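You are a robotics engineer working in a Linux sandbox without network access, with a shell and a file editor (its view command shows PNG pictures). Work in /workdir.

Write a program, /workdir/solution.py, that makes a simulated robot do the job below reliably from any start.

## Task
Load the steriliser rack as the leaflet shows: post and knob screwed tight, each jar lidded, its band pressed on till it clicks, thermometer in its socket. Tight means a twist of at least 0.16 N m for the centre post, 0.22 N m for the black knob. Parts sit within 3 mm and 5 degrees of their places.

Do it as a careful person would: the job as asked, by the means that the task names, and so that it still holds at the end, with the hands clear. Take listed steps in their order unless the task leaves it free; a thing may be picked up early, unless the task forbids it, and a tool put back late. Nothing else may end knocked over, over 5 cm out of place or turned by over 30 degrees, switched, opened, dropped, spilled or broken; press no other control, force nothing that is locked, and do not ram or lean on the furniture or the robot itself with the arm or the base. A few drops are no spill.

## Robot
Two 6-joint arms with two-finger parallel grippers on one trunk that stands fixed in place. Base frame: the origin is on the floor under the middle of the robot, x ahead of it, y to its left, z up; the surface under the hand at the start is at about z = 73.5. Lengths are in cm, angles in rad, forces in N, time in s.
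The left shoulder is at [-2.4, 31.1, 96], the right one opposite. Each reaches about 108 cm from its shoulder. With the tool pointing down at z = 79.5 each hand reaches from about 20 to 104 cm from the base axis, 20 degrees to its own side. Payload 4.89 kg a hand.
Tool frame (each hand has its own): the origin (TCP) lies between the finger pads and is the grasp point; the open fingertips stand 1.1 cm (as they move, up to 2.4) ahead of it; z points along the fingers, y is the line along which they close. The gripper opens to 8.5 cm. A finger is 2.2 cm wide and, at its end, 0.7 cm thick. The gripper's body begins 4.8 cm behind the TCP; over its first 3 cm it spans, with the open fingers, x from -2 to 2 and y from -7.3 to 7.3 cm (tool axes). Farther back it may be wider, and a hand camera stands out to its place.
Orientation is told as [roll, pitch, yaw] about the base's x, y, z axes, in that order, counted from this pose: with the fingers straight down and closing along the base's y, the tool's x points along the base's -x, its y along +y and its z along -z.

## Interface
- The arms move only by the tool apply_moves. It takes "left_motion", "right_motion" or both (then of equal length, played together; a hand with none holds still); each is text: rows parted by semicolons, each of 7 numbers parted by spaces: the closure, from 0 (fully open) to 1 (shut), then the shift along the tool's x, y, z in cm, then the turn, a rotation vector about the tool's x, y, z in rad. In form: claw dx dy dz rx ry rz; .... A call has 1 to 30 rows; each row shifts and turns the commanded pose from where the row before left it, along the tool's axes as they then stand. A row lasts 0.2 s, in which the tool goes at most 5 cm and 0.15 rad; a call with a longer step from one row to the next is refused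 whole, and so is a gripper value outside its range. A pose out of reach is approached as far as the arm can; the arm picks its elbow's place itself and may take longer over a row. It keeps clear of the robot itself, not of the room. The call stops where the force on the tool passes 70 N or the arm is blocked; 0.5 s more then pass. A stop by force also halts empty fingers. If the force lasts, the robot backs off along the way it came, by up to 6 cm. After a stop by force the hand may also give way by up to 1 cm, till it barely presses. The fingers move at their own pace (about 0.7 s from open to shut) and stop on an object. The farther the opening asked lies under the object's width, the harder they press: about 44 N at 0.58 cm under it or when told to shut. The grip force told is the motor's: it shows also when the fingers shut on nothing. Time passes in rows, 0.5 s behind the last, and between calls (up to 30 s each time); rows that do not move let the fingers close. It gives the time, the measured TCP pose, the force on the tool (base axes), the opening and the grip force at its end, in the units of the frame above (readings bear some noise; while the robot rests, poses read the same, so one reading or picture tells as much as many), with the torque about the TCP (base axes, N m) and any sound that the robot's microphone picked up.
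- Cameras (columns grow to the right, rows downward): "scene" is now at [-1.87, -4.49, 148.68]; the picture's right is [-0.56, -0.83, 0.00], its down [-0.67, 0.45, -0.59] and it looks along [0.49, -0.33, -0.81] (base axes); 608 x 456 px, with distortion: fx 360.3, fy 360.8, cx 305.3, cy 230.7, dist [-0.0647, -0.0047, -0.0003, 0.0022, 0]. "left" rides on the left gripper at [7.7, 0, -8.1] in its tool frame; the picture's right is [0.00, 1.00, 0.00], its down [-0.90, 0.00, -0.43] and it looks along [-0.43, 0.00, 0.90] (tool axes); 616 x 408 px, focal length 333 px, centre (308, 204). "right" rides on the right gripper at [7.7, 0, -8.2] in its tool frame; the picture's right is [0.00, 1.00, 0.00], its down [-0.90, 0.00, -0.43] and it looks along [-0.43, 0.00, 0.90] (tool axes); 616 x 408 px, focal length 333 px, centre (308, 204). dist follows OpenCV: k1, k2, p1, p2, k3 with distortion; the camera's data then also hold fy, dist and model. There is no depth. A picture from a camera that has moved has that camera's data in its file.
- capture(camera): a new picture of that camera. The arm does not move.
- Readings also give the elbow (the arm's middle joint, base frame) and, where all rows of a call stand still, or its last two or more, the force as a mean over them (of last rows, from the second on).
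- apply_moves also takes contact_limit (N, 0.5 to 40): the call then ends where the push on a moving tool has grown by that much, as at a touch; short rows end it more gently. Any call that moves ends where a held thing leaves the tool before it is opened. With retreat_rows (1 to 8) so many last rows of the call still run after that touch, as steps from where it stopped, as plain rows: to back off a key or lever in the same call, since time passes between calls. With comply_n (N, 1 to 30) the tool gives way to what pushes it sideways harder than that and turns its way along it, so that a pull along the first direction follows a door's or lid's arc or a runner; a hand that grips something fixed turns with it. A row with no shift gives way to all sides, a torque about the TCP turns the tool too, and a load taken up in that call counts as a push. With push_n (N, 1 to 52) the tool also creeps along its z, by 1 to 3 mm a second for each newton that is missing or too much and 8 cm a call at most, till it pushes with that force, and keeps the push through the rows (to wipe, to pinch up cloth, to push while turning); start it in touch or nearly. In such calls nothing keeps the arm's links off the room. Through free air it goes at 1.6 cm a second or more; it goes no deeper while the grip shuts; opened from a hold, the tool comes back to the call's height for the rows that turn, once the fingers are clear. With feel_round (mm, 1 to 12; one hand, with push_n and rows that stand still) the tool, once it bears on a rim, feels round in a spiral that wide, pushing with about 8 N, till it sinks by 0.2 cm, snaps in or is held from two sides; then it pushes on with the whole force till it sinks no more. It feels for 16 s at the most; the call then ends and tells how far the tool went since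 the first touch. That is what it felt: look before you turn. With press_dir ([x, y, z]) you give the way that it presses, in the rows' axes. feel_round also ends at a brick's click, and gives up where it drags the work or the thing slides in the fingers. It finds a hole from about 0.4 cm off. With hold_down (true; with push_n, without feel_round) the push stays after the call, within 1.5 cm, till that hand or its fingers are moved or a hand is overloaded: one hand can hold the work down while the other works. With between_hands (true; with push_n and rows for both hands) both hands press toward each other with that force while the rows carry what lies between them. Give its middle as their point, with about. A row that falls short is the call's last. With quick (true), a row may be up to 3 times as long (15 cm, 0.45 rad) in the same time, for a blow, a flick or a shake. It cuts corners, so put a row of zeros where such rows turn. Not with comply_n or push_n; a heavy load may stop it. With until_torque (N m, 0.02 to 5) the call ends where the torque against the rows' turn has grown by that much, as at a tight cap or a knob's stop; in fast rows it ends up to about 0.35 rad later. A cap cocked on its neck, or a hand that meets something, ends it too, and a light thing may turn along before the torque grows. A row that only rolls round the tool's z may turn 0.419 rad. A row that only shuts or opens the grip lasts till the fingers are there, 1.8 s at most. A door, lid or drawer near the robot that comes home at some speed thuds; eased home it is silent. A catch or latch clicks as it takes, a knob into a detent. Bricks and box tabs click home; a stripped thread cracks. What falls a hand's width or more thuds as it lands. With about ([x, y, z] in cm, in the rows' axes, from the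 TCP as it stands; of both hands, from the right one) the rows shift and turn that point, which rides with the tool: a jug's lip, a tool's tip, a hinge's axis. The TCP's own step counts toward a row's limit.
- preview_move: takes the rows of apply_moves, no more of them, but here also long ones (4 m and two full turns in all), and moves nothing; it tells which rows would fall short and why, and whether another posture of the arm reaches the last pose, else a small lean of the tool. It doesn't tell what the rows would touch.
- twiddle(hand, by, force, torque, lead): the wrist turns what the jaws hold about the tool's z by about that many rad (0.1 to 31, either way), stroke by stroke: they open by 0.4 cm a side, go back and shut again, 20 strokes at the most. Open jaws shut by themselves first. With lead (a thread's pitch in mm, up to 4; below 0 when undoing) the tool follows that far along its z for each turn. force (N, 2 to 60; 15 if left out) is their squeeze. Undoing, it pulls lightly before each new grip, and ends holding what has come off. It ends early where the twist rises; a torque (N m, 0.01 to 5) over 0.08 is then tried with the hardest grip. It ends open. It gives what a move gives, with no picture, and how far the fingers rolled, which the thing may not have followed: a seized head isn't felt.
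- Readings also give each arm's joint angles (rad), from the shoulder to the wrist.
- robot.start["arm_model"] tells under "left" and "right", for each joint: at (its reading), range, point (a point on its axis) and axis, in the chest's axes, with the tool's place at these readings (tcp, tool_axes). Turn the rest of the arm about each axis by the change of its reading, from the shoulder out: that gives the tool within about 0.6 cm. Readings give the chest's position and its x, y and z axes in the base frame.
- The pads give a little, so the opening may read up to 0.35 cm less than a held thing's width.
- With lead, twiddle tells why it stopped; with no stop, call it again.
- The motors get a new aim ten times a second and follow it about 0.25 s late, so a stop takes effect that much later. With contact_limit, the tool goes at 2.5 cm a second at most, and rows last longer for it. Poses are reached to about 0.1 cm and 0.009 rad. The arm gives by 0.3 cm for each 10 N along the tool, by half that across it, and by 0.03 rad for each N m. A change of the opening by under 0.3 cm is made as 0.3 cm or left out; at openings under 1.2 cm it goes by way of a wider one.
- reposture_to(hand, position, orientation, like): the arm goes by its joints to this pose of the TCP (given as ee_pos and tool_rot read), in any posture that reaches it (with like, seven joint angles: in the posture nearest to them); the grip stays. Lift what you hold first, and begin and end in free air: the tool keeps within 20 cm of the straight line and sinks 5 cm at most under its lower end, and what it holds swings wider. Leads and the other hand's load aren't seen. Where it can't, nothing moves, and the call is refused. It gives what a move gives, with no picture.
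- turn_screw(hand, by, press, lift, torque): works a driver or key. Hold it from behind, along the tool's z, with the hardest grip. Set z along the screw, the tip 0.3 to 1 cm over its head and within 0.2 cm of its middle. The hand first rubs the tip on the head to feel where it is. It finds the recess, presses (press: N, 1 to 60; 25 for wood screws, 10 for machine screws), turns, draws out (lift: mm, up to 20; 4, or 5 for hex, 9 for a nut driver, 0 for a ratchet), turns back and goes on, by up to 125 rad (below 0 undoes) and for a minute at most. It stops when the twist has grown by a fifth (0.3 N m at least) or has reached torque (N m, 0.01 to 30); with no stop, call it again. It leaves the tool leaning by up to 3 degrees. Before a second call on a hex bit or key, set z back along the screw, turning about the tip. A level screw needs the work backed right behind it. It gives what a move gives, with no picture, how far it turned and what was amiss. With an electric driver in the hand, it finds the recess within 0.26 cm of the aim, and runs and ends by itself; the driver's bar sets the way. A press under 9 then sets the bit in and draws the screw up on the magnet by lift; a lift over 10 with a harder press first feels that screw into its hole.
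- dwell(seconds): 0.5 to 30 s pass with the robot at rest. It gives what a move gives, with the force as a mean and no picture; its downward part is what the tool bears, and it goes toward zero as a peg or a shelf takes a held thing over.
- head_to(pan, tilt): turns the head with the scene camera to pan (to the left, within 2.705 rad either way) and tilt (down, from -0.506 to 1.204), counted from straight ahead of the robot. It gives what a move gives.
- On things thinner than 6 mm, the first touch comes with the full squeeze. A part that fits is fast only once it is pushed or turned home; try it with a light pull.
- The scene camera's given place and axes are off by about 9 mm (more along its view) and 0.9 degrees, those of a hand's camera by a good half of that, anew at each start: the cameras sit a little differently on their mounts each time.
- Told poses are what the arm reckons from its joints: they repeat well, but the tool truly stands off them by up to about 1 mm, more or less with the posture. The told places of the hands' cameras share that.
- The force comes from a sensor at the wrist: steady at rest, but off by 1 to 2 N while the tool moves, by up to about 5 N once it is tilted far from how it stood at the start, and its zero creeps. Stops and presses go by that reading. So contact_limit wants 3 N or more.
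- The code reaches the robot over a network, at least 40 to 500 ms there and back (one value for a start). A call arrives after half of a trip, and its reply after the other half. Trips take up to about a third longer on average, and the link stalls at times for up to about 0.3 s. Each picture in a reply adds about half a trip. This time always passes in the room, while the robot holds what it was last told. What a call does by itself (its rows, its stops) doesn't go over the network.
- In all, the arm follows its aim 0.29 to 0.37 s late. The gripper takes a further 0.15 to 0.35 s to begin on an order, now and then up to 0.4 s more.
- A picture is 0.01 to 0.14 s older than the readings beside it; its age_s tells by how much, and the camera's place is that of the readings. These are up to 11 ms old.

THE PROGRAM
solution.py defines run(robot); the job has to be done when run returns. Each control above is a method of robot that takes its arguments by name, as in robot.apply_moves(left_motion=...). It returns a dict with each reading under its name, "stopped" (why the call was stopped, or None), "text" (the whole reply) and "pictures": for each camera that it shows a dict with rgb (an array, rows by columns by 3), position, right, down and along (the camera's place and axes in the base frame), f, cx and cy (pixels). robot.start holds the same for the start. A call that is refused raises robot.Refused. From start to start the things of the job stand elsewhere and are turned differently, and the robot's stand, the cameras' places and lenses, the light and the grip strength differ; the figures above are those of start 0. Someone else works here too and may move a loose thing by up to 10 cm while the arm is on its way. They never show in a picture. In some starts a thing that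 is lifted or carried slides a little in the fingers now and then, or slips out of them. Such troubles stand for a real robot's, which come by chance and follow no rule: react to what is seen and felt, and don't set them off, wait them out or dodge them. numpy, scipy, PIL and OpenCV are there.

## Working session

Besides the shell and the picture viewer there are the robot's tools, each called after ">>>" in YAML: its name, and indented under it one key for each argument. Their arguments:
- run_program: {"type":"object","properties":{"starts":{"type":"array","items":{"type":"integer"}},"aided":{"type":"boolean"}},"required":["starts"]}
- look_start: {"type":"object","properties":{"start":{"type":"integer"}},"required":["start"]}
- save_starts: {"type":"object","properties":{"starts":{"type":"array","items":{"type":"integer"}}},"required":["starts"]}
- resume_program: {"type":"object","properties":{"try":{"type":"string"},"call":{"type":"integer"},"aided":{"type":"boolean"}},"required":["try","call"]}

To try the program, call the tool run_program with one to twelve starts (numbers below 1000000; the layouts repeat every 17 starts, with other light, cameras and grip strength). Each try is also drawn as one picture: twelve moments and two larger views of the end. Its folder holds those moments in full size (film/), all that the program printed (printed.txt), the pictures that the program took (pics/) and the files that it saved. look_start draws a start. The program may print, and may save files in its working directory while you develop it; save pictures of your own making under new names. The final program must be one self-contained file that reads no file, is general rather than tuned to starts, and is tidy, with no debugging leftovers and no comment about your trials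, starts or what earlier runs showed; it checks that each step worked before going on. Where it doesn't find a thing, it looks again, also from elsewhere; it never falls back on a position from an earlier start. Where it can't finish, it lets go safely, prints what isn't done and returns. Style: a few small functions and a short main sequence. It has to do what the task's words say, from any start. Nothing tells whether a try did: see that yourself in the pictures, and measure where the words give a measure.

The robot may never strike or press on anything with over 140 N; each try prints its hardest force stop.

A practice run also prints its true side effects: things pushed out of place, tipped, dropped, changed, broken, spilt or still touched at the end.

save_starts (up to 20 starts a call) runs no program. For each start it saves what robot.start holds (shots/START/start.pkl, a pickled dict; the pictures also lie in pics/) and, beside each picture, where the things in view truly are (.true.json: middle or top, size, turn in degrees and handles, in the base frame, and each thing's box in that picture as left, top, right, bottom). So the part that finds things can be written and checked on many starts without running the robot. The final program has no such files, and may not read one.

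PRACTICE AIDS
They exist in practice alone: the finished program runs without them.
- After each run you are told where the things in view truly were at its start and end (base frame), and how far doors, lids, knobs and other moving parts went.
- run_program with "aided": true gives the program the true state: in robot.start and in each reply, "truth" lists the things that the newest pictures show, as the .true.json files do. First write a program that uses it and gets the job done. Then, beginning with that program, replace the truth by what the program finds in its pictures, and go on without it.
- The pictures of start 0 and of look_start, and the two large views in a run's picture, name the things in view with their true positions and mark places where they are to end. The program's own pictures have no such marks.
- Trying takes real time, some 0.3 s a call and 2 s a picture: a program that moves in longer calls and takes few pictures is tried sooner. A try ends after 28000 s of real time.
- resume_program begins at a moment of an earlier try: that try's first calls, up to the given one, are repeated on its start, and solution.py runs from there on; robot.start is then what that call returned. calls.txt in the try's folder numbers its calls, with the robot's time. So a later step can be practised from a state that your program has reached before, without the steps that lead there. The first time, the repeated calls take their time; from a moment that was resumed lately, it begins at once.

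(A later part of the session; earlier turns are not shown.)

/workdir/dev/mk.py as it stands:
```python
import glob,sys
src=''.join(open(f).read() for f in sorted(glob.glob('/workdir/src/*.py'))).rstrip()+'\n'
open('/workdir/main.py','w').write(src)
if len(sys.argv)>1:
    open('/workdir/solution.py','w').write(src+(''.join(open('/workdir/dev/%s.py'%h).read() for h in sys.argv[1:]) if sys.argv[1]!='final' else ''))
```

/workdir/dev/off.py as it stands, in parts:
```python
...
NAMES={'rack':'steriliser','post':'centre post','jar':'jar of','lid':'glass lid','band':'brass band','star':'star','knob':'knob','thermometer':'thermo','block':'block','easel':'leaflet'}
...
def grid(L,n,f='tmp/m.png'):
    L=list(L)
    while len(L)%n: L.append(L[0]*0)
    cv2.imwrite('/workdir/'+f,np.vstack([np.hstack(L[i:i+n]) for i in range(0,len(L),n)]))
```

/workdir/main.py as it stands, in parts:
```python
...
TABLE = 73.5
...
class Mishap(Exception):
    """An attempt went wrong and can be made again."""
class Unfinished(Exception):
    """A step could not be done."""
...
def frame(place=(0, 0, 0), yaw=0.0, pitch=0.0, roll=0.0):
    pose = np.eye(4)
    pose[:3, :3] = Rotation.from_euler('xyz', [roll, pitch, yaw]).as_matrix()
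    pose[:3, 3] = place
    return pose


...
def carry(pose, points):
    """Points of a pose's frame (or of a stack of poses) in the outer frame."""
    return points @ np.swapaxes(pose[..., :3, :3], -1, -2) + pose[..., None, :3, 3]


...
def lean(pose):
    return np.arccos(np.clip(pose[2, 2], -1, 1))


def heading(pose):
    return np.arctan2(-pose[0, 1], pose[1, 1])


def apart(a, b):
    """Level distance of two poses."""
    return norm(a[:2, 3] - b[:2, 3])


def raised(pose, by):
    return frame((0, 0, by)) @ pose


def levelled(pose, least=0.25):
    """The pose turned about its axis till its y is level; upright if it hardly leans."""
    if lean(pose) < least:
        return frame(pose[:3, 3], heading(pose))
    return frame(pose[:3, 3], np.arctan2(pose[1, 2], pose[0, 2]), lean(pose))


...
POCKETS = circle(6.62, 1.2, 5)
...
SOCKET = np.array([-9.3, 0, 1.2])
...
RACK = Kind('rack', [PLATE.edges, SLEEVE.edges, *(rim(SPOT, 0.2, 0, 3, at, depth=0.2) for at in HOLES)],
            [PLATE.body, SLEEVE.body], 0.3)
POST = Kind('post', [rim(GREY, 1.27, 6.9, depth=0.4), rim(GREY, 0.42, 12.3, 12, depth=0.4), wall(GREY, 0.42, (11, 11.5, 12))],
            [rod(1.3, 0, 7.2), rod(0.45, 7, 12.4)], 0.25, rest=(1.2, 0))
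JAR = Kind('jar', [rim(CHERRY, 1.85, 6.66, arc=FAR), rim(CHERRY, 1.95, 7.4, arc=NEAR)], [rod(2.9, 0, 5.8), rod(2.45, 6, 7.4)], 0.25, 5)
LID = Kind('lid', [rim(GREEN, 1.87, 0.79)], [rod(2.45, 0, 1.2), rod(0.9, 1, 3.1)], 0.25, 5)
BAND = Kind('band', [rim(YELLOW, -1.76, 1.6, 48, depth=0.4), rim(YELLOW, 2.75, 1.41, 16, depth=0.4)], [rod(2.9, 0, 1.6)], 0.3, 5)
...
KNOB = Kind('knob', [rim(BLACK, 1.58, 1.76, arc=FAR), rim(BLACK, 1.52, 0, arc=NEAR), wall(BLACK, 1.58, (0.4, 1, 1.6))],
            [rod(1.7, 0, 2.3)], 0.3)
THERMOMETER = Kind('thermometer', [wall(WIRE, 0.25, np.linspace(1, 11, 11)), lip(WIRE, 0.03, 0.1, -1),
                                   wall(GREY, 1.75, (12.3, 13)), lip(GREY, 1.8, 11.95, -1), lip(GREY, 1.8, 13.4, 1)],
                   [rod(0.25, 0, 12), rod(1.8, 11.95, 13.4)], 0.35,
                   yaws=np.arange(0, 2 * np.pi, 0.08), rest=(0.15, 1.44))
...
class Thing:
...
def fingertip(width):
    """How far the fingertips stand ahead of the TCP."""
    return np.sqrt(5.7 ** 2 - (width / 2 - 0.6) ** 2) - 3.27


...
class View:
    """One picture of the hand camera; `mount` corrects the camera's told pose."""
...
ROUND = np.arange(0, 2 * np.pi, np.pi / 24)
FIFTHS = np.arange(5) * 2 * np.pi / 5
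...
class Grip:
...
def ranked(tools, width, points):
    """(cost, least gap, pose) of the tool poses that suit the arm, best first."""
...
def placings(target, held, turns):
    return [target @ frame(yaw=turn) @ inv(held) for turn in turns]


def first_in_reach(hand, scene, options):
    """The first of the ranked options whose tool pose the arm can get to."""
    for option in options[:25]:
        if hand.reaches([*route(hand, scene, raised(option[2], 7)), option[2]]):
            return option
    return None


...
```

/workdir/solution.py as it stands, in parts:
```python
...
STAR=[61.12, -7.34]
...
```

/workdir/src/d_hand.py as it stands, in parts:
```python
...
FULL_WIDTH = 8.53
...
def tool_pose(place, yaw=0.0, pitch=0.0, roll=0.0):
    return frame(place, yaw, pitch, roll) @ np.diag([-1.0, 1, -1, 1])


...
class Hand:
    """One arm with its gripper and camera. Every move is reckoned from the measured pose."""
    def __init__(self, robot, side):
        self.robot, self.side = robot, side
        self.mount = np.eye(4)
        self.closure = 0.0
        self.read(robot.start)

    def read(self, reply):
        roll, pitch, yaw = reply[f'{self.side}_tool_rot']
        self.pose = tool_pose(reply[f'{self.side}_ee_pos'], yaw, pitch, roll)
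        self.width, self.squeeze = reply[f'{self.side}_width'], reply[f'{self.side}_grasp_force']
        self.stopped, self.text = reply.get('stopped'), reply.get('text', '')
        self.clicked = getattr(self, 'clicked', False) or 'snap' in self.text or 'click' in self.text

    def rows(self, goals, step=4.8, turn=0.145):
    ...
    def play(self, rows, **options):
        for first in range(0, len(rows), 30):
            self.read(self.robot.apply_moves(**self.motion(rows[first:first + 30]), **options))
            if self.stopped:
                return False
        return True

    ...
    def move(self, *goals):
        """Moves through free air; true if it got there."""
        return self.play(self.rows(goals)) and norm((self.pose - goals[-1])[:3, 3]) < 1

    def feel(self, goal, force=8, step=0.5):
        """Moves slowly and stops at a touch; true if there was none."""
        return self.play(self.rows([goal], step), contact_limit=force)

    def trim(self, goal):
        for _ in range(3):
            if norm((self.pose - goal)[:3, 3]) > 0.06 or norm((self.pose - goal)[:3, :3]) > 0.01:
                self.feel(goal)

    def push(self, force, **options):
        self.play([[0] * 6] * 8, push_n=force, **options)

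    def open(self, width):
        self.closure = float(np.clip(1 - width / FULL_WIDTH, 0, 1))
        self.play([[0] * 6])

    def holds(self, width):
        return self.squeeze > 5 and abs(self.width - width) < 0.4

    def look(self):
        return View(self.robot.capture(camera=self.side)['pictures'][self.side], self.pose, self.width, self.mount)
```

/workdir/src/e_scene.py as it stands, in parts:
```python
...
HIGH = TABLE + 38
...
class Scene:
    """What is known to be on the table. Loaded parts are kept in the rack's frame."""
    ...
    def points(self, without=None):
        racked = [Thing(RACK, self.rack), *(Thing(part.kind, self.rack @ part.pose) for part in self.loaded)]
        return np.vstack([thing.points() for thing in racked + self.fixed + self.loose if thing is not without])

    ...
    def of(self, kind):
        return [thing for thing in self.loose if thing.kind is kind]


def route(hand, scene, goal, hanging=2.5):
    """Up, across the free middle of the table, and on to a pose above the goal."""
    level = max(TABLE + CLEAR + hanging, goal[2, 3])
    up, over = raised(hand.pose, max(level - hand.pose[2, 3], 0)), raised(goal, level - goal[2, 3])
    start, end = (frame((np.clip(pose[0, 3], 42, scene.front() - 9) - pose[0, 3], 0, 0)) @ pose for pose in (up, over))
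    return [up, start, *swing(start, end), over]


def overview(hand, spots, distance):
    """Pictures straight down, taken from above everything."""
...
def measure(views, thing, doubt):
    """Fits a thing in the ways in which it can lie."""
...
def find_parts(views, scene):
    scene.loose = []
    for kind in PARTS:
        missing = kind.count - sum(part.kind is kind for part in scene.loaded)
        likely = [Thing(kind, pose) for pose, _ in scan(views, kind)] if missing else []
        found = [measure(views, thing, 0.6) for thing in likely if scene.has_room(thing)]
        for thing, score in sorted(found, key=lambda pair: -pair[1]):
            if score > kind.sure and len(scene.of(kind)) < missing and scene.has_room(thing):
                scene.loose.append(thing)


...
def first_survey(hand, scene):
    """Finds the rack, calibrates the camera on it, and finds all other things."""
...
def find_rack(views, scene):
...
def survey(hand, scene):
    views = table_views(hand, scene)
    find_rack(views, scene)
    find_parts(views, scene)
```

```bash
cd /workdir && df -h . | tail -1 && cat > src/g_carry.py <<'EOF'
# ---------------------------------------------------------------- taking and setting down

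GRIPS = {POST: [Grip(6.3, 2.6, 0.9, (0,))],
         JAR: [Grip(4.8, 5.75, 1.15)],
         LID: [Grip(2.3, 1.77, 0.72)],
         BAND: [Grip(0.9, 5.6, 0.65)],
         STAR: [Grip(1.7, 2.52, 0.95, turns=tuple(FIFTHS))],
         KNOB: [Grip(1.2, 3.31, 0.8, (0,))],
         THERMOMETER: [Grip(12.68, 3.55, 0.9, (0.74,), (0,))]}


@dataclass
class Load:
    """A part in the fingers."""
    thing: Thing
    grip: Grip
    origin: np.ndarray  # the tool's pose where it was taken
    held: np.ndarray    # its pose in the tool's frame
    seen: np.ndarray    # that pose as the camera saw it then

    def hanging(self, tool):
        return tool[2, 3] - carry(tool @ self.held, self.thing.kind.body)[:, 2].min()


def expect(condition, trouble):
    if not condition:
        raise Mishap(trouble)


def inspect(hand, scene, kind):
    """The loose parts of a kind; those that are hard to place from one side are measured from three."""
    expect(scene.of(kind), 'it is not to be seen')
    if kind not in (POST, KNOB, THERMOMETER):
        return []
    thing = scene.of(kind)[0]
    x, y, _ = thing.points().mean(0)
    views = overview(hand, [(max(x - 4, 40), y - 14), (max(x - 4, 40), y + 14), (min(x + 15, 72), y)], 42)
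    relocate(views, thing)
    return views


def relocate(views, thing):
    seen, score = measure(views, thing, 0.6)
    expect(score > thing.kind.sure, 'it is not where it was')
    thing.pose = seen.pose


def in_fingers(view, kind, held):
    """The pose of a held part in the tool's frame, as far as it can slide there."""
    pose, _ = fit([view], kind, view.tool @ held, (0.25, 0.05, 0.4, 0, 0.05, 0), view.tool)
    return inv(view.tool) @ pose


def take(hand, scene, option, views):
    """Corrects a planned grip by a close picture, takes the part and lifts it."""
    expect(option, 'there is no way to take it')
    _, _, tool, thing, grip = option
    hand.open(grip.opening)
    expect(hand.move(*route(hand, scene, raised(tool, 7))) and hand.feel(raised(tool, 7), step=1), 'the way to it is not free')
    planned = inv(thing.pose) @ tool
    relocate([*views, hand.look()], thing)
    tool = thing.pose @ planned
    hand.trim(raised(tool, 7))
    hand.feel(tool)
    hand.trim(tool)
    expect(norm((hand.pose - tool)[:3, 3]) < 0.3, 'the fingers met something')
    hand.open(0)
    held = inv(hand.pose) @ thing.pose
    held[1, 3] -= (held @ frame((0, 0, grip.height)))[1, 3]
    hand.load = Load(thing, grip, hand.pose, held, in_fingers(hand.look(), thing.kind, held))
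    expect(hand.holds(grip.width), 'the fingers missed it')
    hand.play(hand.rows([raised(hand.pose, 4)], 1))
    expect(hand.holds(grip.width), 'it slipped')


def bring(hand, scene, target, turns):
    """Carries the load to above a target; gives the turn of the part that suits the hand."""
    load = hand.load
    others = scene.points(without=load.thing)
    option = first_in_reach(hand, scene, ranked(placings(target, load.held, turns), load.grip.opening, others))
    expect(option, 'its place is out of reach')
    arrived = hand.move(*route(hand, scene, option[2], load.hanging(option[2])))
    expect(hand.holds(load.grip.width), 'it slipped')
    expect(arrived, 'the way to its place is not free')
    return inv(target) @ option[2] @ load.held


def lower(hand, tool, hover):
    """Lowers the load to a tool pose, feeling round if it lands on a rim; true if it got there."""
    if hand.feel(raised(tool, hover), step=1):
        hand.trim(raised(tool, hover))
        hand.feel(raised(tool, -0.4), 5, 0.2)
    if hand.pose[2, 3] > tool[2, 3] + 0.25 and hand.holds(hand.load.grip.width):
        hand.push(8, feel_round=4, press_dir=list(-hand.pose[2, :3]))
    return hand.pose[2, 3] < tool[2, 3] + 0.25


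def set_in(hand, scene, seat, hover, turns):
    """Brings the load into a seat, which is given in the rack's frame."""
    load = hand.load
    turn = bring(hand, scene, scene.rack @ seat, turns)
    above = hand.pose
    for _ in range(3):
        view = hand.look()
        find_rack([view], scene)
        now = in_fingers(view, load.thing.kind, load.held)
        held = now if load.thing.kind is THERMOMETER else load.held
        if lower(hand, scene.rack @ seat @ turn @ inv(held), hover):
            return
        hand.move(raised(hand.pose, hover), above)
        expect(hand.holds(load.grip.width), 'it slipped')
    raise Mishap('it does not go in')


def release(hand):
    hand.open(min(hand.width + 1.3, FULL_WIDTH))
    hand.load = None


def withdraw(hand):
    goal = raised(hand.pose, 7)
    hand.move(goal) or hand.move(goal)


def let_go(hand, scene):
    """Puts what the fingers hold back where it came from, and lifts the hand clear."""
    if hand.load and hand.width > 0.3:
        origin = hand.load.origin
        if apart(hand.pose, origin) > 1:
            hand.move(*route(hand, scene, origin, hand.load.hanging(hand.pose)))
        hand.feel(origin, 5)
    release(hand)
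    withdraw(hand)


def free_spot(scene, thing):
    """Where a part can lie flat with the most room around it."""
    others = scene.points(without=thing)[::3, :2]
    poses = [frame((x, y, TABLE + thing.kind.rest[0]), 0, thing.kind.rest[1]) for x in (36, 40, 44) for y in range(-95, 5, 3)]
    middles = [carry(pose, thing.kind.body).mean(0)[:2] for pose in poses]
    room = [min(norm(others - middle, axis=1).min(), 20) - 0.05 * apart(pose, thing.pose) for pose, middle in zip(poses, middles)]
    return poses[np.argmax(room)]


def lay_free(hand, scene, kind, views):
    """Moves a part that lies awkwardly to a free spot of the table."""
    thing = scene.of(kind)[0]
    if kind is KNOB:
        turns = (0, np.pi) if lean(thing.pose) else tuple(ROUND)
        grips = [Grip(1.2, 3.31, reach, turns=turns) for reach in (0.8, 0.3)]
    else:
        grips = [Grip(*spot, turns=(0, np.pi)) for spot in [(12.68, 3.55, 0.9), (12.68, 3.55, 0.3), (9.3, 0.5, 0.6), (7, 0.5, 0.6)]]
    take(hand, scene, choose(hand, scene, [thing], grips), views)
    spot = free_spot(scene, thing)
    tool = spot @ bring(hand, scene, spot, ROUND if kind is KNOB else (0,)) @ inv(hand.load.held)
    hand.feel(raised(tool, 1.5), 5, 1)
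    hand.feel(raised(tool, -0.3), 4, 0.2)
    thing.pose = levelled(hand.pose @ hand.load.held)
    release(hand)
    withdraw(hand)


EOF
cat > src/h_task.py <<'EOF'
# ---------------------------------------------------------------- the steps

def fetch(hand, scene, kind, seat, hover, turns=ROUND):
    """Takes a part of a kind and holds it in its seat."""
    for moved in (False, True):
        views = inspect(hand, scene, kind)
        option = choose(hand, scene, scene.of(kind), GRIPS[kind], scene.rack @ seat, turns)
        awkward = not option or option[1] < 0.15 or (kind is KNOB and lean(option[3].pose) > 0)
        if moved or kind not in (KNOB, THERMOMETER) or not awkward:
            break
        lay_free(hand, scene, kind, views)
    take(hand, scene, option, views)
    thing = hand.load.thing
    set_in(hand, scene, seat, hover, turns)
    scene.loose.remove(thing)
    release(hand)


def confirm(hand, scene, kind, seat):
    """Looks at a part that was let go, and notes where it sits."""
    withdraw(hand)
    pose, score = fit([hand.look()], kind, scene.rack @ seat, (0.2, 0.2, 0, 0, 0, 0))
    expect(score > kind.sure and apart(pose, scene.rack @ seat) < 0.4, 'it does not sit in its place')
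    scene.loaded.append(Thing(kind, inv(scene.rack) @ pose))


def put(hand, scene, kind, seat, hover, turns=ROUND):
    fetch(hand, scene, kind, seat, hover, turns)
    confirm(hand, scene, kind, seat)


def screw(hand, scene, kind, start, end, hover, torque):
    """Sets a part on the thread in the rack's middle and turns it tight."""
    fetch(hand, scene, kind, frame((0, 0, start)), hover)
    hand.trim(tool_pose((*scene.rack[:2, 3], hand.pose[2, 3]), heading(hand.pose)))
    for _ in range(4):
        hand.read(hand.robot.twiddle(hand=hand.side, by=28, lead=1.25, torque=torque, force=25))
        if 'rose to the torque' in hand.text:
            break
    tight = 'rose to the torque' in hand.text
    hand.open(GRIPS[kind][0].opening)
    expect(tight, 'it does not get tight')
    confirm(hand, scene, kind, frame((0, 0, end)))


def press_band(hand, scene, lid):
    """Lays a band on a lidded jar and presses it down with both fingertips till it clicks."""
    seat = raised(lid.pose, 0.31)
    hand.clicked = False
    fetch(hand, scene, BAND, seat, 1.7)
    top = tool_pose((scene.rack @ seat @ frame((0, 0, 1.6 + fingertip(3.8))))[:3, 3], heading(hand.pose))
    hand.move(raised(hand.pose, 2.5))
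    hand.open(3.8)
    hand.trim(raised(top, 0.8))
    hand.feel(raised(top, -0.4), 5, 0.2)
    for force in (25, 38, 52):
        if not hand.clicked:
            hand.push(force)
    expect(hand.clicked, 'it does not click')
    confirm(hand, scene, BAND, raised(seat, -0.18))


def uncover(hand, scene):
    """Moves the thermometer away if it lies on another part."""
    for thermometer in scene.of(THERMOMETER):
        stem = carry(thermometer.pose, np.linspace((0, 0, 0), (0, 0, 12), 13))
        if any(norm((stem - thing.pose[:3, 3])[:, :2], axis=1).min() < 3 for thing in scene.of(LID) + scene.of(BAND)):
            lay_free(hand, scene, THERMOMETER, inspect(hand, scene, THERMOMETER))


def steps(scene):
    """The leaflet's steps: a name, a function and its arguments."""
    yield 'post', screw, POST, 1.7, 1.2, 1.6, 0.22
    for pocket in POCKETS:
        yield 'jar', put, JAR, frame(pocket), 3
    yield 'lid', uncover
    for jar in scene.racked(JAR):
        yield 'lid', put, LID, raised(jar.pose, 6.77), 1.3
    for lid in scene.racked(LID):
        yield 'band', press_band, lid
    yield 'star', put, STAR, frame((0, 0, 9.7)), 4.8, FIFTHS
    yield 'knob', screw, KNOB, 13.0, 12.3, 1.5, 0.29
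    yield 'thermometer', put, THERMOMETER, frame(SOCKET), 5.3


def persist(hand, scene, name, step, *arguments):
    """Does a step; after a mishap it lets go, looks at the table again and starts anew."""
    for _ in range(5):
        try:
            return step(hand, scene, *arguments)
        except Mishap as trouble:
            print(f'{name}: {trouble}')
            let_go(hand, scene)
            survey(hand, scene)
    raise Unfinished(f'the {name} is not in its place')


def run(robot):
    idle, hand, scene = Hand(robot, 'left'), Hand(robot, 'right'), Scene()
    idle.move(tool_pose((*idle.pose[:2, 3], 113)), tool_pose((38, 40, 113)))
    try:
        first_survey(hand, scene)
        for step in steps(scene):
            persist(hand, scene, *step)
        print('The rack is loaded.')
    except Unfinished as trouble:
        print(f'Not done: {trouble}.')
    hand.move(raised(hand.pose, max(HIGH - hand.pose[2, 3], 0)))
EOF
python - <<'EOF'
import re
p='/workdir/src/e_scene.py'; s=open(p).read()
s=s.replace('''        return [thing for thing in self.loose if thing.kind is kind]
''','''        return [thing for thing in self.loose if thing.kind is kind]

    def racked(self, kind):
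        return [part for part in self.loaded if part.kind is kind]
''').replace("kind.count - sum(part.kind is kind for part in scene.loaded)","kind.count - len(scene.racked(kind))")
open(p,'w').write(s)
p='/workdir/src/d_hand.py'; s=open(p).read()
s=s.replace("        self.closure = 0.0\n","        self.closure, self.load, self.clicked = 0.0, None, False\n").replace("getattr(self, 'clicked', False) or","self.clicked or")
open(p,'w').write(s)
EOF
cat > dev/hook.py <<'EOF'


# ---- development logging
import json as _json, sys as _sys, time as _time, traceback as _tb
_log = open('log.txt', 'w'); _pics = open('views.jsonl', 'w'); _T0 = _time.time(); _S = {'n': 0, 'pic': 0, 'truth': [], 'hand': None}
_STD = ('clock', 'left_', 'right_', 'chest', 'head pan', 'left joints', 'right joints', 'truth')
_NAMES = {'rack': 'steriliser', 'post': 'centre post', 'jar': 'jar of', 'lid': 'glass lid', 'band': 'brass band', 'star': 'star', 'knob': 'knob', 'thermometer': 'thermo'}
def _say(*a): print(*a, file=_log, flush=True)
def _r(v, n=2): return '[' + ' '.join(f'{x:.{n}f}' for x in v) + ']'
def _who(): return '<'.join(f.name for f in _tb.extract_stack()[-3:-8:-1] if f.name not in ('play', 'call', '_wrapped', '<lambda>'))[:40]
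class _Robot:
    def __init__(s, r): s._r = r; s.start = r.start; s.Refused = r.Refused
    def __getattr__(s, name):
        def call(**kw):
            _S['n'] += 1
            try: res = getattr(s._r, name)(**kw)
            except s.Refused as e:
                _say(_S['n'], name, 'REFUSED', str(e)[:200]); raise
            if name == 'capture':
                _S['truth'] = res.get('truth', [])
            elif name == 'preview_move':
                if 'every row is in reach' not in res['text']: _say(_S['n'], 'preview:', res['text'][:160].replace('\n', ' '))
            else:
                h = 'left' if 'left_motion' in kw else 'right'
                extra = [l[:230 if 'stopped in row' not in l else 75] for l in res['text'].split('\n') if l and not l.startswith(_STD) and 'stops so far' not in l]
                opts = {k: v for k, v in kw.items() if 'motion' not in k and k not in ('press_dir', 'hand')}
                _say(_S['n'], _who(), opts or '', _r(res[h + '_ee_pos']), _r(res[h + '_tool_rot']), 'F', _r(res[h + '_ft_force'], 0), 'w', res[h + '_width'], round(res[h + '_grasp_force']), 't%.0f/%.0f' % (res['clock'], _time.time() - _T0), *extra)
            return res
        return call
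_look = Hand.look
def _newlook(s):
    v = _look(s); _S['pic'] += 1; v.n = _S['n']; v.truth = _S['truth']
    cv2.imwrite('v%03d.png' % _S['n'], v.picture['rgb'][:, :, ::-1])
    print(_json.dumps({'n': _S['n'], 'who': _who(), 'tool': s.pose.tolist(), 'width': s.width, 'mount': s.mount.tolist(), 'truth': v.truth,
                       'picture': {k: np.asarray(x).tolist() for k, x in v.picture.items() if k != 'rgb'}}), file=_pics, flush=True)
    return v
Hand.look = _newlook
_fit = fit
def fit(views, kind, pose, spread, about=None):
    p, sc = _fit(views, kind, pose, spread, about)
    who = _who()
    if 'find_parts' not in who and 'calibrate' not in who:
        c = p[:3, 3] + p[:3, 2] * kind.body[:, 2].max() / 2
        T = [t for t in getattr(views[-1], 'truth', []) if _NAMES[kind.name] in t['name']]
        t = min(T, key=lambda t: norm(c - t['centre'])) if T else None
        _say('   fit', kind.name, who, 'v%d' % getattr(views[-1], 'n', 0), _r(p[:3, 3]), 'lean %.1f' % np.degrees(lean(p)), 'moved', _r((p - pose)[:3, 3]), 'score %.2f' % sc,
             *(['err', _r(c - t['centre']), 'tilt', t['tilt']] if t else []))
        print(_json.dumps({'fit': kind.name, 'who': who, 'views': [getattr(v, 'n', 0) for v in views], 'from': pose.tolist(), 'pose': p.tolist(), 'score': float(sc)}), file=_pics, flush=True)
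    return p, sc
_find_parts = find_parts
def find_parts(views, scene):
    _find_parts(views, scene)
    _say('   parts', *[t.kind.name + _r(t.pose[:2, 3], 1) for t in scene.loose], 'rack', _r(scene.rack[:3, 3]), round(heading(scene.rack), 3))
_choose = choose
def choose(*a, **k):
    o = _choose(*a, **k)
    _say('   choose', o and (o[3].kind.name, 'cost %.2f gap %.2f' % o[:2], _r(o[2][:3, 3]), 'yaw %.2f' % heading(o[2]), 'sin pitch %.2f' % o[2][2, 0], o[4].height, o[4].reach))
    return o
_persist = persist
def persist(hand, scene, name, step, *arguments):
    _say('==', name, step.__name__)
    return _persist(hand, scene, name, step, *arguments)
_expect = expect
def expect(condition, trouble):
    if not condition: _say('!! MISHAP', trouble)
    _expect(condition, trouble)
_run = run
def run(robot):
    try: _run(_Robot(robot))
    except Exception:
        _say(_tb.format_exc()); raise
    print('calls', _S['n'], 'real %.0f s' % (_time.time() - _T0))
EOF
python dev/mk.py hook && python -c "import solution" && rm -f log.txt views.jsonl; wc solution.py
```

```text
/dev/vda        252G  2.4G   79G   3% /
 1018  5711 45187 solution.py
```

>>> run_program:
  starts: [1]
  aided: true

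```text
start 1: the program ran to its end; ended at 489 s after 146 calls; force stops 0; side effects: none; picture: runs/015_start1/film.png
truly, at the start (base frame, cm): steriliser rack middle [67.9, -44.9, 76.3], turned 178.0 degrees; jar of cherries middle [52.1, -29.5, 77.2], turned -171.0 degrees; jar of cherries middle [40.6, -23.6, 77.2], turned 53.0 degrees; jar of cherries middle [52.6, -13.1, 77.2], turned -36.0 degrees; jar of cherries middle [42.7, -9.0, 77.2], turned -50.0 degrees; jar of cherries middle [65.2, -29.0, 77.2], turned -98.0 degrees; glass lid middle [72.4, -93.2, 75.0], turned -95.0 degrees; glass lid middle [64.2, -79.9, 75.0], turned -39.0 degrees; glass lid middle [43.0, -93.0, 75.0], turned 127.0 degrees; glass lid middle [43.0, -76.9, 75.0], turned 24.0 degrees; glass lid middle [52.9, -82.4, 75.0], turned 2.0 degrees; blue hold-down star middle [70.0, -12.1, 74.8], turned -54.0 degrees; dial thermometer middle [56.5, -74.1, 74.6], turned 57.0 degrees; brass band middle [37.1, -56.1, 74.3], turned -165.0 degrees; brass band middle [62.4, -61.1, 74.3], turned 96.0 degrees; brass band middle [49.0, -39.1, 74.3], turned 177.0 degrees
truly, at the end (base frame, cm): steriliser rack middle [67.8, -44.8, 76.3], turned 177.0 degrees; jar of cherries middle [52.1, -29.5, 77.2], turned -171.0 degrees; jar of cherries middle [40.6, -23.6, 77.2], turned 53.0 degrees; jar of cherries middle [52.6, -13.1, 77.2], turned -36.0 degrees; jar of cherries middle [42.7, -9.0, 77.2], turned -50.0 degrees; jar of cherries middle [65.2, -29.0, 77.2], turned -98.0 degrees; glass lid middle [72.4, -93.2, 75.0], turned -95.0 degrees; glass lid middle [64.2, -79.9, 75.0], turned -39.0 degrees; glass lid middle [43.0, -93.0, 75.0], turned 127.0 degrees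; glass lid middle [43.0, -76.9, 75.0], turned 24.0 degrees; glass lid middle [52.9, -82.4, 75.0], turned 2.0 degrees; blue hold-down star middle [70.0, -12.1, 74.8], turned -54.0 degrees; dial thermometer middle [56.5, -74.1, 74.6], turned 57.0 degrees; centre post middle [67.8, -44.8, 80.9], turned -63.0 degrees; brass band middle [62.4, -61.1, 74.3], turned 96.0 degrees; brass band middle [49.0, -39.1, 74.3], turned 177.0 degrees
post: it does not sit in its place
post: it is not to be seen
post: it is not to be seen
post: it is not where it was
post: it is not where it was
Not done: the post is not in its place.
calls 146 real 566 s
```

```bash
cd /workdir && cut -c1-330 runs/015_start1/log.txt | sed -n 1,95p
```

```text
1 move<run<run<<module>  [37.98 39.92 113.05] [-0.00 0.00 0.00] F [-0 -0 0] w 8.51 0 t3/2
2 move<overview<table_views<first_survey  [49.13 -88.10 112.67] [0.00 0.44 -0.00] F [-0 0 -0] w 8.51 0 t7/5
4 move<overview<table_views<first_survey  [49.04 -47.94 112.66] [-0.00 0.44 -0.00] F [-1 -0 0] w 8.51 0 t10/8
6 move<overview<table_views<first_survey  [49.02 -7.98 112.72] [-0.00 0.44 0.01] F [-1 -0 0] w 8.51 0 t15/12
8 move<overview<table_views<first_survey  [68.15 -8.11 112.63] [0.00 0.44 0.00] F [-1 -0 1] w 8.51 0 t18/15 right hand out of reach, approached as far as the arm can: row 6 (row 6: joint 3 at its end (1 is at the shoulder); short by 1.1 cm and 0.0 rad)
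10 move<overview<table_views<first_survey  [69.11 -47.99 112.68] [0.01 0.44 0.00] F [-1 1 1] w 8.51 0 t22/18
12 move<overview<table_views<first_survey  [69.04 -74.93 112.71] [-0.00 0.44 -0.00] F [-1 0 0] w 8.51 0 t25/21 right hand out of reach, approached as far as the arm can: row 8 (row 8: joint 3 at its end (1 is at the shoulder); short by 4.2 cm and 0.0 rad)
14 move<first_survey<run<run  [64.65 -49.55 97.45] [-0.00 0.10 -1.49] F [0 -0 0] w 8.51 0 t29/25
16 move<first_survey<run<run  [62.59 -48.69 97.80] [0.01 0.44 -1.40] F [2 1 0] w 8.51 0 t32/28
18 move<first_survey<run<run  [60.63 -36.54 96.83] [0.00 0.01 0.00] F [1 0 0] w 8.51 0 t36/31
20 move<first_survey<run<run  [71.25 -54.48 97.72] [0.01 0.44 0.00] F [-1 0 -0] w 8.51 0 t39/34
22 move<first_survey<run<run  [62.59 -42.29 97.68] [-0.01 0.45 1.40] F [0 -0 0] w 8.51 0 t42/37
24 move<first_survey<run<run  [64.66 -41.44 97.53] [0.00 0.10 1.50] F [-1 -0 0] w 8.51 0 t45/39
   parts star[69.7 -12.4] jar[40.7 -23.6] jar[52.2 -29.5] jar[65.4 -28.9] jar[52.8 -13.1] jar[42.8 -8.8] lid[72.6 -93.2] lid[64.3 -80.0] lid[43.1 -93.1] lid[53.1 -82.5] lid[43.2 -77.0] band[58.6 -91.7] band[62.5 -61.2] band[53.9 7.6] band[49.1 -39.0] band[37.2 -56.1] post[74.7 -70.1] knob[70.9 -58.9] thermometer[50.1 -74.3] rack
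== post screw
26 move<overview<inspect<fetch  [73.06 -79.99 104.41] [0.01 0.41 0.15] F [-1 -0 0] w 8.51 0 t71/78 right hand out of reach, approached as far as the arm can: row 13 (row 13: joint 3 at its end (1 is at the shoulder); short by 0.6 cm and 0.017 rad)
28 move<overview<inspect<fetch  [73.95 -55.95 104.81] [0.00 0.44 0.00] F [-1 -0 -0] w 8.51 0 t74/81
30 move<overview<inspect<fetch  [75.27 -70.10 104.75] [0.00 0.44 0.00] F [0 -0 0] w 8.51 0 t77/84
   fit post measure<relocate<inspect<fetch<screw v31 [74.63 -70.09 74.70] lean 0.0 moved [-0.07 -0.02 0.00] score 0.47 err [0.33 0.11 0.00] tilt 0
   choose ('post', 'cost 0.00 gap 3.69', '[74.63 -70.09 82.49]', 'yaw -0.52', 'sin pitch 0.00', 6.3, 0.9)
33 open<take<fetch<screw  [75.25 -70.10 104.72] [0.00 0.44 0.00] F [0 -0 0] w 3.89 0 t81/87
34 move<take<fetch<screw  [74.60 -70.07 92.04] [0.00 0.00 -0.52] F [0 -0 -0] w 3.89 0 t84/90
35 feel<take<fetch<screw {'contact_limit': 8} [74.63 -70.06 89.48] [-0.01 0.00 -0.52] F [0 -1 0] w 3.89 0 t86/92
   fit post measure<relocate<take<fetch<screw v36 [74.62 -70.07 74.70] lean 0.0 moved [-0.02 0.01 0.00] score 0.46 err [0.32 0.13 0.00] tilt 0
37 feel<trim<take<fetch {'contact_limit': 8} [74.58 -70.14 89.47] [0.00 0.00 -0.52] F [0 0 0] w 3.89 0 t88/94
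38 feel<trim<take<fetch {'contact_limit': 8} [74.63 -70.05 89.47] [0.00 0.00 -0.52] F [0 -0 0] w 3.89 0 t89/95
39 feel<take<fetch<screw {'contact_limit': 8} [74.66 -70.08 82.59] [0.00 -0.01 -0.52] F [1 0 0] w 3.89 0 t93/98
40 feel<trim<take<fetch {'contact_limit': 8} [74.65 -70.06 82.44] [-0.01 0.00 -0.53] F [0 -0 0] w 3.89 0 t94/99
41 feel<trim<take<fetch {'contact_limit': 8} [74.65 -70.08 82.46] [0.00 0.00 -0.52] F [0 -0 0] w 3.89 0 t96/101
42 open<take<fetch<screw  [74.58 -70.04 82.48] [0.00 0.00 -0.52] F [0 -1 1] w 2.65 44 t98/103
   fit post in_fingers<take<fetch<screw<persist v43 [72.78 -68.81 74.80] lean 17.0 moved [-1.84 1.25 0.10] score 0.34 err [-0.05 0.18 -0.17] tilt 2
44 take<fetch<screw<persist  [74.62 -70.07 86.49] [0.00 0.00 -0.52] F [0 -1 -1] w 2.65 44 t100/107
46 move<bring<set_in<fetch  [67.96 -44.85 97.21] [0.00 0.00 -0.29] F [0 -1 -2] w 2.65 44 t104/112
   fit rack find_rack<set_in<fetch<screw<persist v47 [68.06 -44.88 73.63] lean 0.0 moved [-0.03 -0.01 0.00] score 0.62 err [0.16 0.02 0.18] tilt 0
   fit post in_fingers<set_in<fetch<screw<persist v47 [66.07 -44.10 89.31] lean 16.9 moved [-1.91 0.76 -0.12] score 0.33 err [-0.01 0.08 -0.46] tilt 2
48 feel<lower<set_in<fetch {'contact_limit': 8} [68.06 -44.93 84.74] [-0.00 -0.00 -0.29] F [0 -0 -1] w 2.65 44 t111/121
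49 feel<trim<lower<set_in {'contact_limit': 8} [68.14 -44.86 84.69] [0.01 -0.01 -0.30] F [0 -1 -1] w 2.6 44 t112/122
50 feel<trim<lower<set_in {'contact_limit': 8} [67.95 -44.82 84.69] [0.00 0.01 -0.29] F [0 -0 -1] w 2.6 44 t114/124
51 feel<trim<lower<set_in {'contact_limit': 8} [68.03 -44.88 84.72] [0.01 -0.01 -0.29] F [1 -0 -1] w 2.6 44 t115/126
52 feel<lower<set_in<fetch {'contact_limit': 5} [68.06 -44.92 83.84] [-0.00 -0.00 -0.30] F [1 -0 0] w 2.6 44 t118/129 stopped in row 8 (right hand): the force on the tool changed by as much as 
53 push<lower<set_in<fetch {'push_n': 8, 'feel_round': 4} [68.02 -44.94 82.93] [0.01 0.01 -0.30] F [1 0 1] w 2.6 44 t122/134 the right tool went since the first touch: [-0.05, -0.02, -0.93] stopped in row 8 (right hand): it sank and bears again, or is held from two
54 open<release<fetch<screw  [68.03 -44.94 82.93] [0.01 0.01 -0.30] F [1 -0 0] w 3.89 0 t124/136
55 feel<trim<screw<persist {'contact_limit': 8} [68.07 -44.86 82.93] [0.01 0.01 -0.30] F [0 0 0] w 3.89 0 t125/137
56 screw<persist<persist<run<run {'by': 28, 'lead': 1.25, 'torque': 0.22, 'force': 25} [67.87 -44.86 82.78] [0.00 0.00 -2.91] F [1 0 0] w 3.89 0 t196/216 fingers rolled: 18.326 strokes: 7
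57 screw<persist<persist<run<run {'by': 28, 'lead': 1.25, 'torque': 0.22, 'force': 25} [67.83 -44.86 82.76] [0.00 0.01 -0.32] F [1 0 -0] w 3.91 0 t245/268 fingers rolled: 6.632 strokes: 5 stopped: the twist at the wrist rose to the torque asked for
58 open<screw<persist<persist  [67.83 -44.86 82.76] [0.00 0.01 -0.32] F [1 -0 0] w 3.91 0 t246/269
59 move<withdraw<confirm<screw  [67.87 -44.88 89.71] [0.00 0.00 -0.32] F [1 0 0] w 3.91 0 t247/270
   fit post confirm<screw<persist<persist<run v60 [68.14 -44.55 74.83] lean 0.0 moved [0.06 0.32 0.00] score 0.11 err [0.34 0.25 0.13] tilt 0
!! MISHAP it does not sit in its place
61 open<release<let_go<persist  [67.86 -44.88 89.76] [0.00 0.01 -0.32] F [1 0 0] w 5.24 0 t250/273
62 move<withdraw<let_go<persist  [67.84 -44.86 96.72] [0.00 0.01 -0.32] F [1 0 -0] w 5.24 0 t252/274
63 move<overview<table_views<survey  [44.15 -78.04 112.78] [0.01 0.44 -0.00] F [0 -0 0] w 5.24 0 t255/277
65 move<overview<table_views<survey  [44.06 -37.91 112.48] [-0.01 0.44 -0.00] F [-0 -0 0] w 5.24 0 t259/280
67 move<overview<table_views<survey  [44.11 1.90 112.86] [-0.00 0.44 0.00] F [-0 -1 -0] w 5.24 0 t263/284
69 move<overview<table_views<survey  [62.85 1.91 112.63] [0.01 0.44 0.00] F [-1 -0 1] w 5.24 0 t266/287 right hand out of reach, approached as far as the arm can: row 6 (row 6: joint 3 at its end (1 is at the shoulder); short by 1.5 cm and 0.0 rad)
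71 move<overview<table_views<survey  [64.11 -37.99 112.81] [0.00 0.44 -0.00] F [-0 -0 -0] w 5.24 0 t270/290
73 move<overview<table_views<survey  [64.23 -78.05 112.85] [0.00 0.44 -0.00] F [-0 -0 0] w 5.24 0 t274/294
   fit rack find_rack<survey<persist<persist<run v74 [68.01 -44.79 73.63] lean 0.0 moved [-0.08 0.08 0.00] score 0.51 err [0.21 0.01 0.18] tilt 0
   parts star[69.7 -12.4] jar[40.8 -23.5] jar[52.2 -29.5] jar[65.4 -28.9] jar[42.9 -9.0] jar[52.8 -13.0] lid[43.2 -93.1] lid[64.3 -80.0] lid[53.1 -82.4] lid[43.2 -76.9] band[62.5 -61.1] band[58.6 -91.7] band[53.9 7.6] band[49.1 -39.0] band[37.2 -56.0] thermometer[50.1 -74.3] rack [68.09 -44.87 73.63] -1.609
!! MISHAP it is not to be seen
75 open<release<let_go<persist  [64.25 -78.06 112.82] [-0.00 0.44 -0.00] F [-0 -0 0] w 6.51 0 t293/326
76 move<withdraw<let_go<persist  [64.13 -77.99 117.88] [-0.01 0.44 -0.00] F [-0 -0 0] w 6.51 0 t295/327 right hand out of reach, approached as far as the arm can: row 2 (row 2: joint 3 at its end (1 is at the shoulder); short by 2.0 cm and 0.0 rad)
77 move<withdraw<let_go<persist  [64.05 -77.94 118.03] [-0.01 0.44 -0.00] F [-0 -1 0] w 6.51 0 t296/328 right hand out of reach, approached as far as the arm can: row 1 (row 1: joint 3 at its end (1 is at the shoulder); short by 1.8 cm and 0.017 rad)
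78 move<overview<table_views<survey  [53.19 -98.04 112.75] [-0.00 0.44 -0.00] F [-1 -0 0] w 6.51 0 t299/330
80 move<overview<table_views<survey  [53.22 -58.01 112.78] [0.00 0.44 0.00] F [-0 -0 0] w 6.51 0 t303/334
82 move<overview<table_views<survey  [53.23 -17.91 112.84] [0.00 0.44 0.00] F [-0 -1 0] w 6.51 0 t307/337
84 move<overview<table_views<survey  [72.11 -18.17 112.60] [0.01 0.43 -0.00] F [-0 -0 1] w 6.51 0 t310/340 right hand out of reach, approached as far as the arm can: row 6 (row 6: joint 3 at its end (1 is at the shoulder); short by 1.2 cm and 0.0 rad)
86 move<overview<table_views<survey  [73.06 -58.08 112.75] [-0.00 0.44 -0.00] F [-0 -0 1] w 6.51 0 t314/343
88 move<overview<table_views<survey  [72.95 -63.53 112.73] [-0.01 0.44 -0.00] F [-0 0 0] w 6.51 0 t316/345 right hand out of reach, approached as far as the arm can: row 3 (row 3: joint 3 at its end (1 is at the shoulder); short by 3.4 cm and 0.0 rad)
   fit rack find_rack<survey<persist<persist<run v89 [68.01 -44.81 73.63] lean 0.0 moved [-0.07 0.06 0.00] score 0.52 err [0.21 -0.01 0.18] tilt 0
   parts star[69.7 -12.4] jar[52.2 -29.5] jar[40.7 -23.5] jar[65.4 -29.0] jar[42.9 -8.7] jar[52.8 -12.9] lid[64.3 -80.0] lid[53.1 -82.4] lid[43.1 -76.9] lid[72.6 -93.2] lid[43.2 -93.1] band[58.6 -91.7] band[53.9 7.6] band[49.1 -39.0] band[62.5 -61.2] band[37.2 -56.0] knob[70.9 -58.9] thermometer[50.0 -74.3] rack [68.09 -44.87 73
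!! MISHAP it is not to be seen
90 open<release<let_go<persist  [72.97 -63.55 112.69] [-0.01 0.44 -0.00] F [-0 0 0] w 7.84 0 t339/382
91 move<withdraw<let_go<persist  [72.84 -63.49 113.08] [-0.01 0.43 -0.00] F [-0 -1 -0] w 7.84 0 t340/384 right hand out of reach, approached as far as the arm can: row 1 (row 1: joint 3 at its end (1 is at the shoulder); short by 3.1 cm and 0.0 rad)
92 move<withdraw<let_go<persist  [72.67 -63.51 113.39] [-0.01 0.43 -0.00] F [-0 -1 0] w 7.84 0 t342/385 right hand out of reach, approached as far as the arm can: row 1 (row 1: joint 3 at its end (1 is at the shoulder); short by 3.0 cm and 0.0 rad)
93 move<overview<table_views<survey  [49.18 -87.91 112.60] [0.00 0.43 0.00] F [0 0 0] w 7.84 0 t345/387
95 move<overview<table_views<survey  [49.28 -48.05 112.73] [0.00 0.44 -0.00] F [-0 -0 -0] w 7.84 0 t348/391
97 move<overview<table_views<survey  [49.08 -7.99 112.82] [0.00 0.44 0.00] F [-1 -2 0] w 7.84 0 t352/394
99 move<overview<table_views<survey  [68.16 -8.09 112.62] [0.00 0.44 0.00] F [-1 -0 -0] w 7.84 0 t356/397 right hand out of reach, approached as far as the arm can: row 6 (row 6: joint 3 at its end (1 is at the shoulder); short by 1.1 cm and 0.0 rad)
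101 move<overview<table_views<survey  [69.08 -47.95 112.70] [0.00 0.44 0.00] F [-0 0 0] w 7.84 0 t360/401
103 move<overview<table_views<survey  [68.99 -75.00 112.64] [-0.00 0.44 0.00] F [-0 0 0] w 7.84 0 t363/404 right hand out of reach, approached as far as the arm can: row 8 (row 8: joint 3 at its end (1 is at the shoulder); short by 4.1 cm and 0.0 rad)
   fit rack find_rack<survey<persist<persist<run v104 [68.01 -44.82 73.63] lean 0.0 moved [-0.08 0.05 0.00] score 0.51 err [0.21 -0.02 0.18] tilt 0
   parts star[69.7 -12.4] jar[40.8 -23.6] jar[52.2 -29.5] jar[65.4 -29.0] jar[42.8 -8.9] jar[52.8 -13.1] lid[64.3 -80.0] lid[72.6 -93.2] lid[43.1 -93.1] lid[53.1 -82.4] lid[43.1 -77.0] band[58.6 -91.7] band[62.5 -61.2] band[49.1 -39.0] band[53.9 7.6] band[37.2 -56.1] post[70.8 -14.9] knob[70.9 -58.9] thermometer[50.0 -74.3] rack
105 move<overview<inspect<fetch  [70.28 -29.03 104.77] [0.00 0.44 -0.00] F [-0 -0 0] w 7.84 0 t388/443
107 move<overview<inspect<fetch  [69.89 -2.05 104.62] [-0.00 0.44 -0.00] F [0 0 0] w 7.84 0 t391/446 right hand out of reach, approached as far as the arm can: row 7 (row 7: joint 3 at its end (1 is at the shoulder); short by 1.2 cm and 0.0 rad)
109 move<overview<inspect<fetch  [75.18 -14.80 104.71] [0.00 0.44 0.01] F [-0 0 1] w 7.84 0 t395/449
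   fit post measure<relocate<inspect<fetch<screw v110 [71.91 -13.44 74.70] lean 0.0 moved [1.16 1.45 0.00] score 0.12 err [4.11 31.36 0.00] tilt 0
!! MISHAP it is not where it was
111 open<release<let_go<persist  [75.18 -14.80 104.71] [0.00 0.44 0.01] F [-1 0 1] w 8.51 0 t397/452
112 move<withdraw<let_go<persist  [75.13 -14.87 104.82] [0.00 0.44 0.01] F [-0 1 -0] w 8.51 0 t400/453 right hand out of reach, approached as far as the arm can: row 1 (row 1: joint 3 at its end (1 is at the shoulder); short by 3.4 cm and 0.0 rad)
113 move<withdraw<let_go<persist  [75.00 -14.92 105.31] [0.00 0.44 0.01] F [-0 0 0] w 8.51 0 t401/454 right hand out of reach, approached as far as the arm can: row 1 (row 1: joint 3 at its end (1 is at the shoulder); short by 2.9 cm and 0.0 rad)
114 move<overview<table_views<survey  [75.00 -14.94 105.73] [0.00 0.43 0.01] F [-0 0 -0] w 8.51 0 t402/455 right hand out of reach, approached as far as the arm can: row 1 (row 1: joint 3 at its end (1 is at the shoulder); short by 3.3 cm and 0.0 rad)
116 move<overview<table_views<survey  [74.82 -14.98 106.12] [0.00 0.43 0.01] F [0 0 0] w 8.51 0 t404/457 right hand out of reach, approached as far as the arm can: row 1 (row 1: joint 3 at its end (1 is at the shoulder); short by 3.1 cm and 0.0 rad)
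118 move<overview<table_views<survey  [74.73 -15.06 106.53] [0.01 0.43 -0.00] F [-0 -0 0] w 8.51 0 t406/459 right hand out of reach, approached as far as the arm can: row 1 (row 1: joint 3 at its end (1 is at the shoulder); short by 2.9 cm and 0.0 rad)
120 move<overview<table_views<survey  [74.60 -15.08 106.93] [0.01 0.43 0.00] F [-0 0 0] w 8.51 0 t408/461 right hand out of reach, approached as far as the arm can: row 1 (row 1: joint 3 at its end (1 is at the shoulder); short by 2.6 cm and 0.0 rad)
```

```bash
cd /workdir && cat > dev/lg.py <<'EOF'
import sys,json,os; sys.path.insert(0,'/workdir/dev')
from off import *
def load(run):
    V={};F=[]
    for l in open(f'/workdir/runs/{run}/views.jsonl'):
        d=json.loads(l)
        if 'fit' in d: F.append(d); continue
        p=d['picture']; p['rgb']=cv2.imread(f'/workdir/runs/{run}/v%03d.png'%d['n'])[:,:,::-1]
        v=View(p,np.array(d['tool']),d['width'],np.array(d['mount'])); v.truth=d['truth']; v.who=d['who']; v.n=d['n']; V[d['n']]=v
    return V,F
def tr(v,kind): return [t for t in v.truth if NAMES[kind.name] in t['name']]
EOF
python - <<'EOF'
import sys; sys.path.insert(0,'/workdir/dev')
from lg import *
V,F=load('015_start1')
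for n in (36,43,47,60):
    v=V[n]; print(n,v.tool[:3,3].round(2),[(t['centre'],t['tilt'],t['yaw']) for t in tr(v,POST)+tr(v,RACK)])
print(tr(V[43],POST))
print(V[60].pose.round(3),V[60].told.round(3))
grid([V[n].picture['rgb'][:,:,::-1] for n in (36,43,47,60)],2)
EOF
```

```text
36 [ 74.63 -70.06  89.48] [([74.3, -70.2, 80.9], 0, -87.0), ([67.9, -44.9, 76.3], 0, 178.0)]
43 [ 74.58 -70.04  82.48] [([74.4, -69.9, 80.9], 2, -86.0), ([67.9, -44.9, 76.3], 0, 178.0)]
47 [ 67.96 -44.85  97.21] [([67.8, -44.7, 95.7], 2, -73.0), ([67.9, -44.9, 76.3], 0, 178.0)]
60 [ 67.87 -44.88  89.71] [([67.8, -44.8, 80.9], 0, -63.0), ([67.8, -44.8, 76.3], 0, 177.0)]
[{'name': 'centre post', 'centre': [74.4, -69.9, 80.9], 'size': [2.6, 2.6, 12.4], 'yaw': -86.0, 'tilt': 2, 'foot_top_z': [74.7, 87.2]}]
[[ 3.1500e-01  8.5700e-01  4.0800e-01  6.1517e+01]
 [ 9.4900e-01 -2.8600e-01 -1.3200e-01 -4.2499e+01]
 [ 4.0000e-03  4.2900e-01 -9.0300e-01  9.6812e+01]
 [ 0.0000e+00  0.0000e+00  0.0000e+00  1.0000e+00]] [[ 3.130e-01  8.590e-01  4.050e-01  6.069e+01]
 [ 9.500e-01 -2.850e-01 -1.300e-01 -4.245e+01]
 [ 4.000e-03  4.250e-01 -9.050e-01  9.801e+01]
 [ 0.000e+00  0.000e+00  0.000e+00  1.000e+00]]
```

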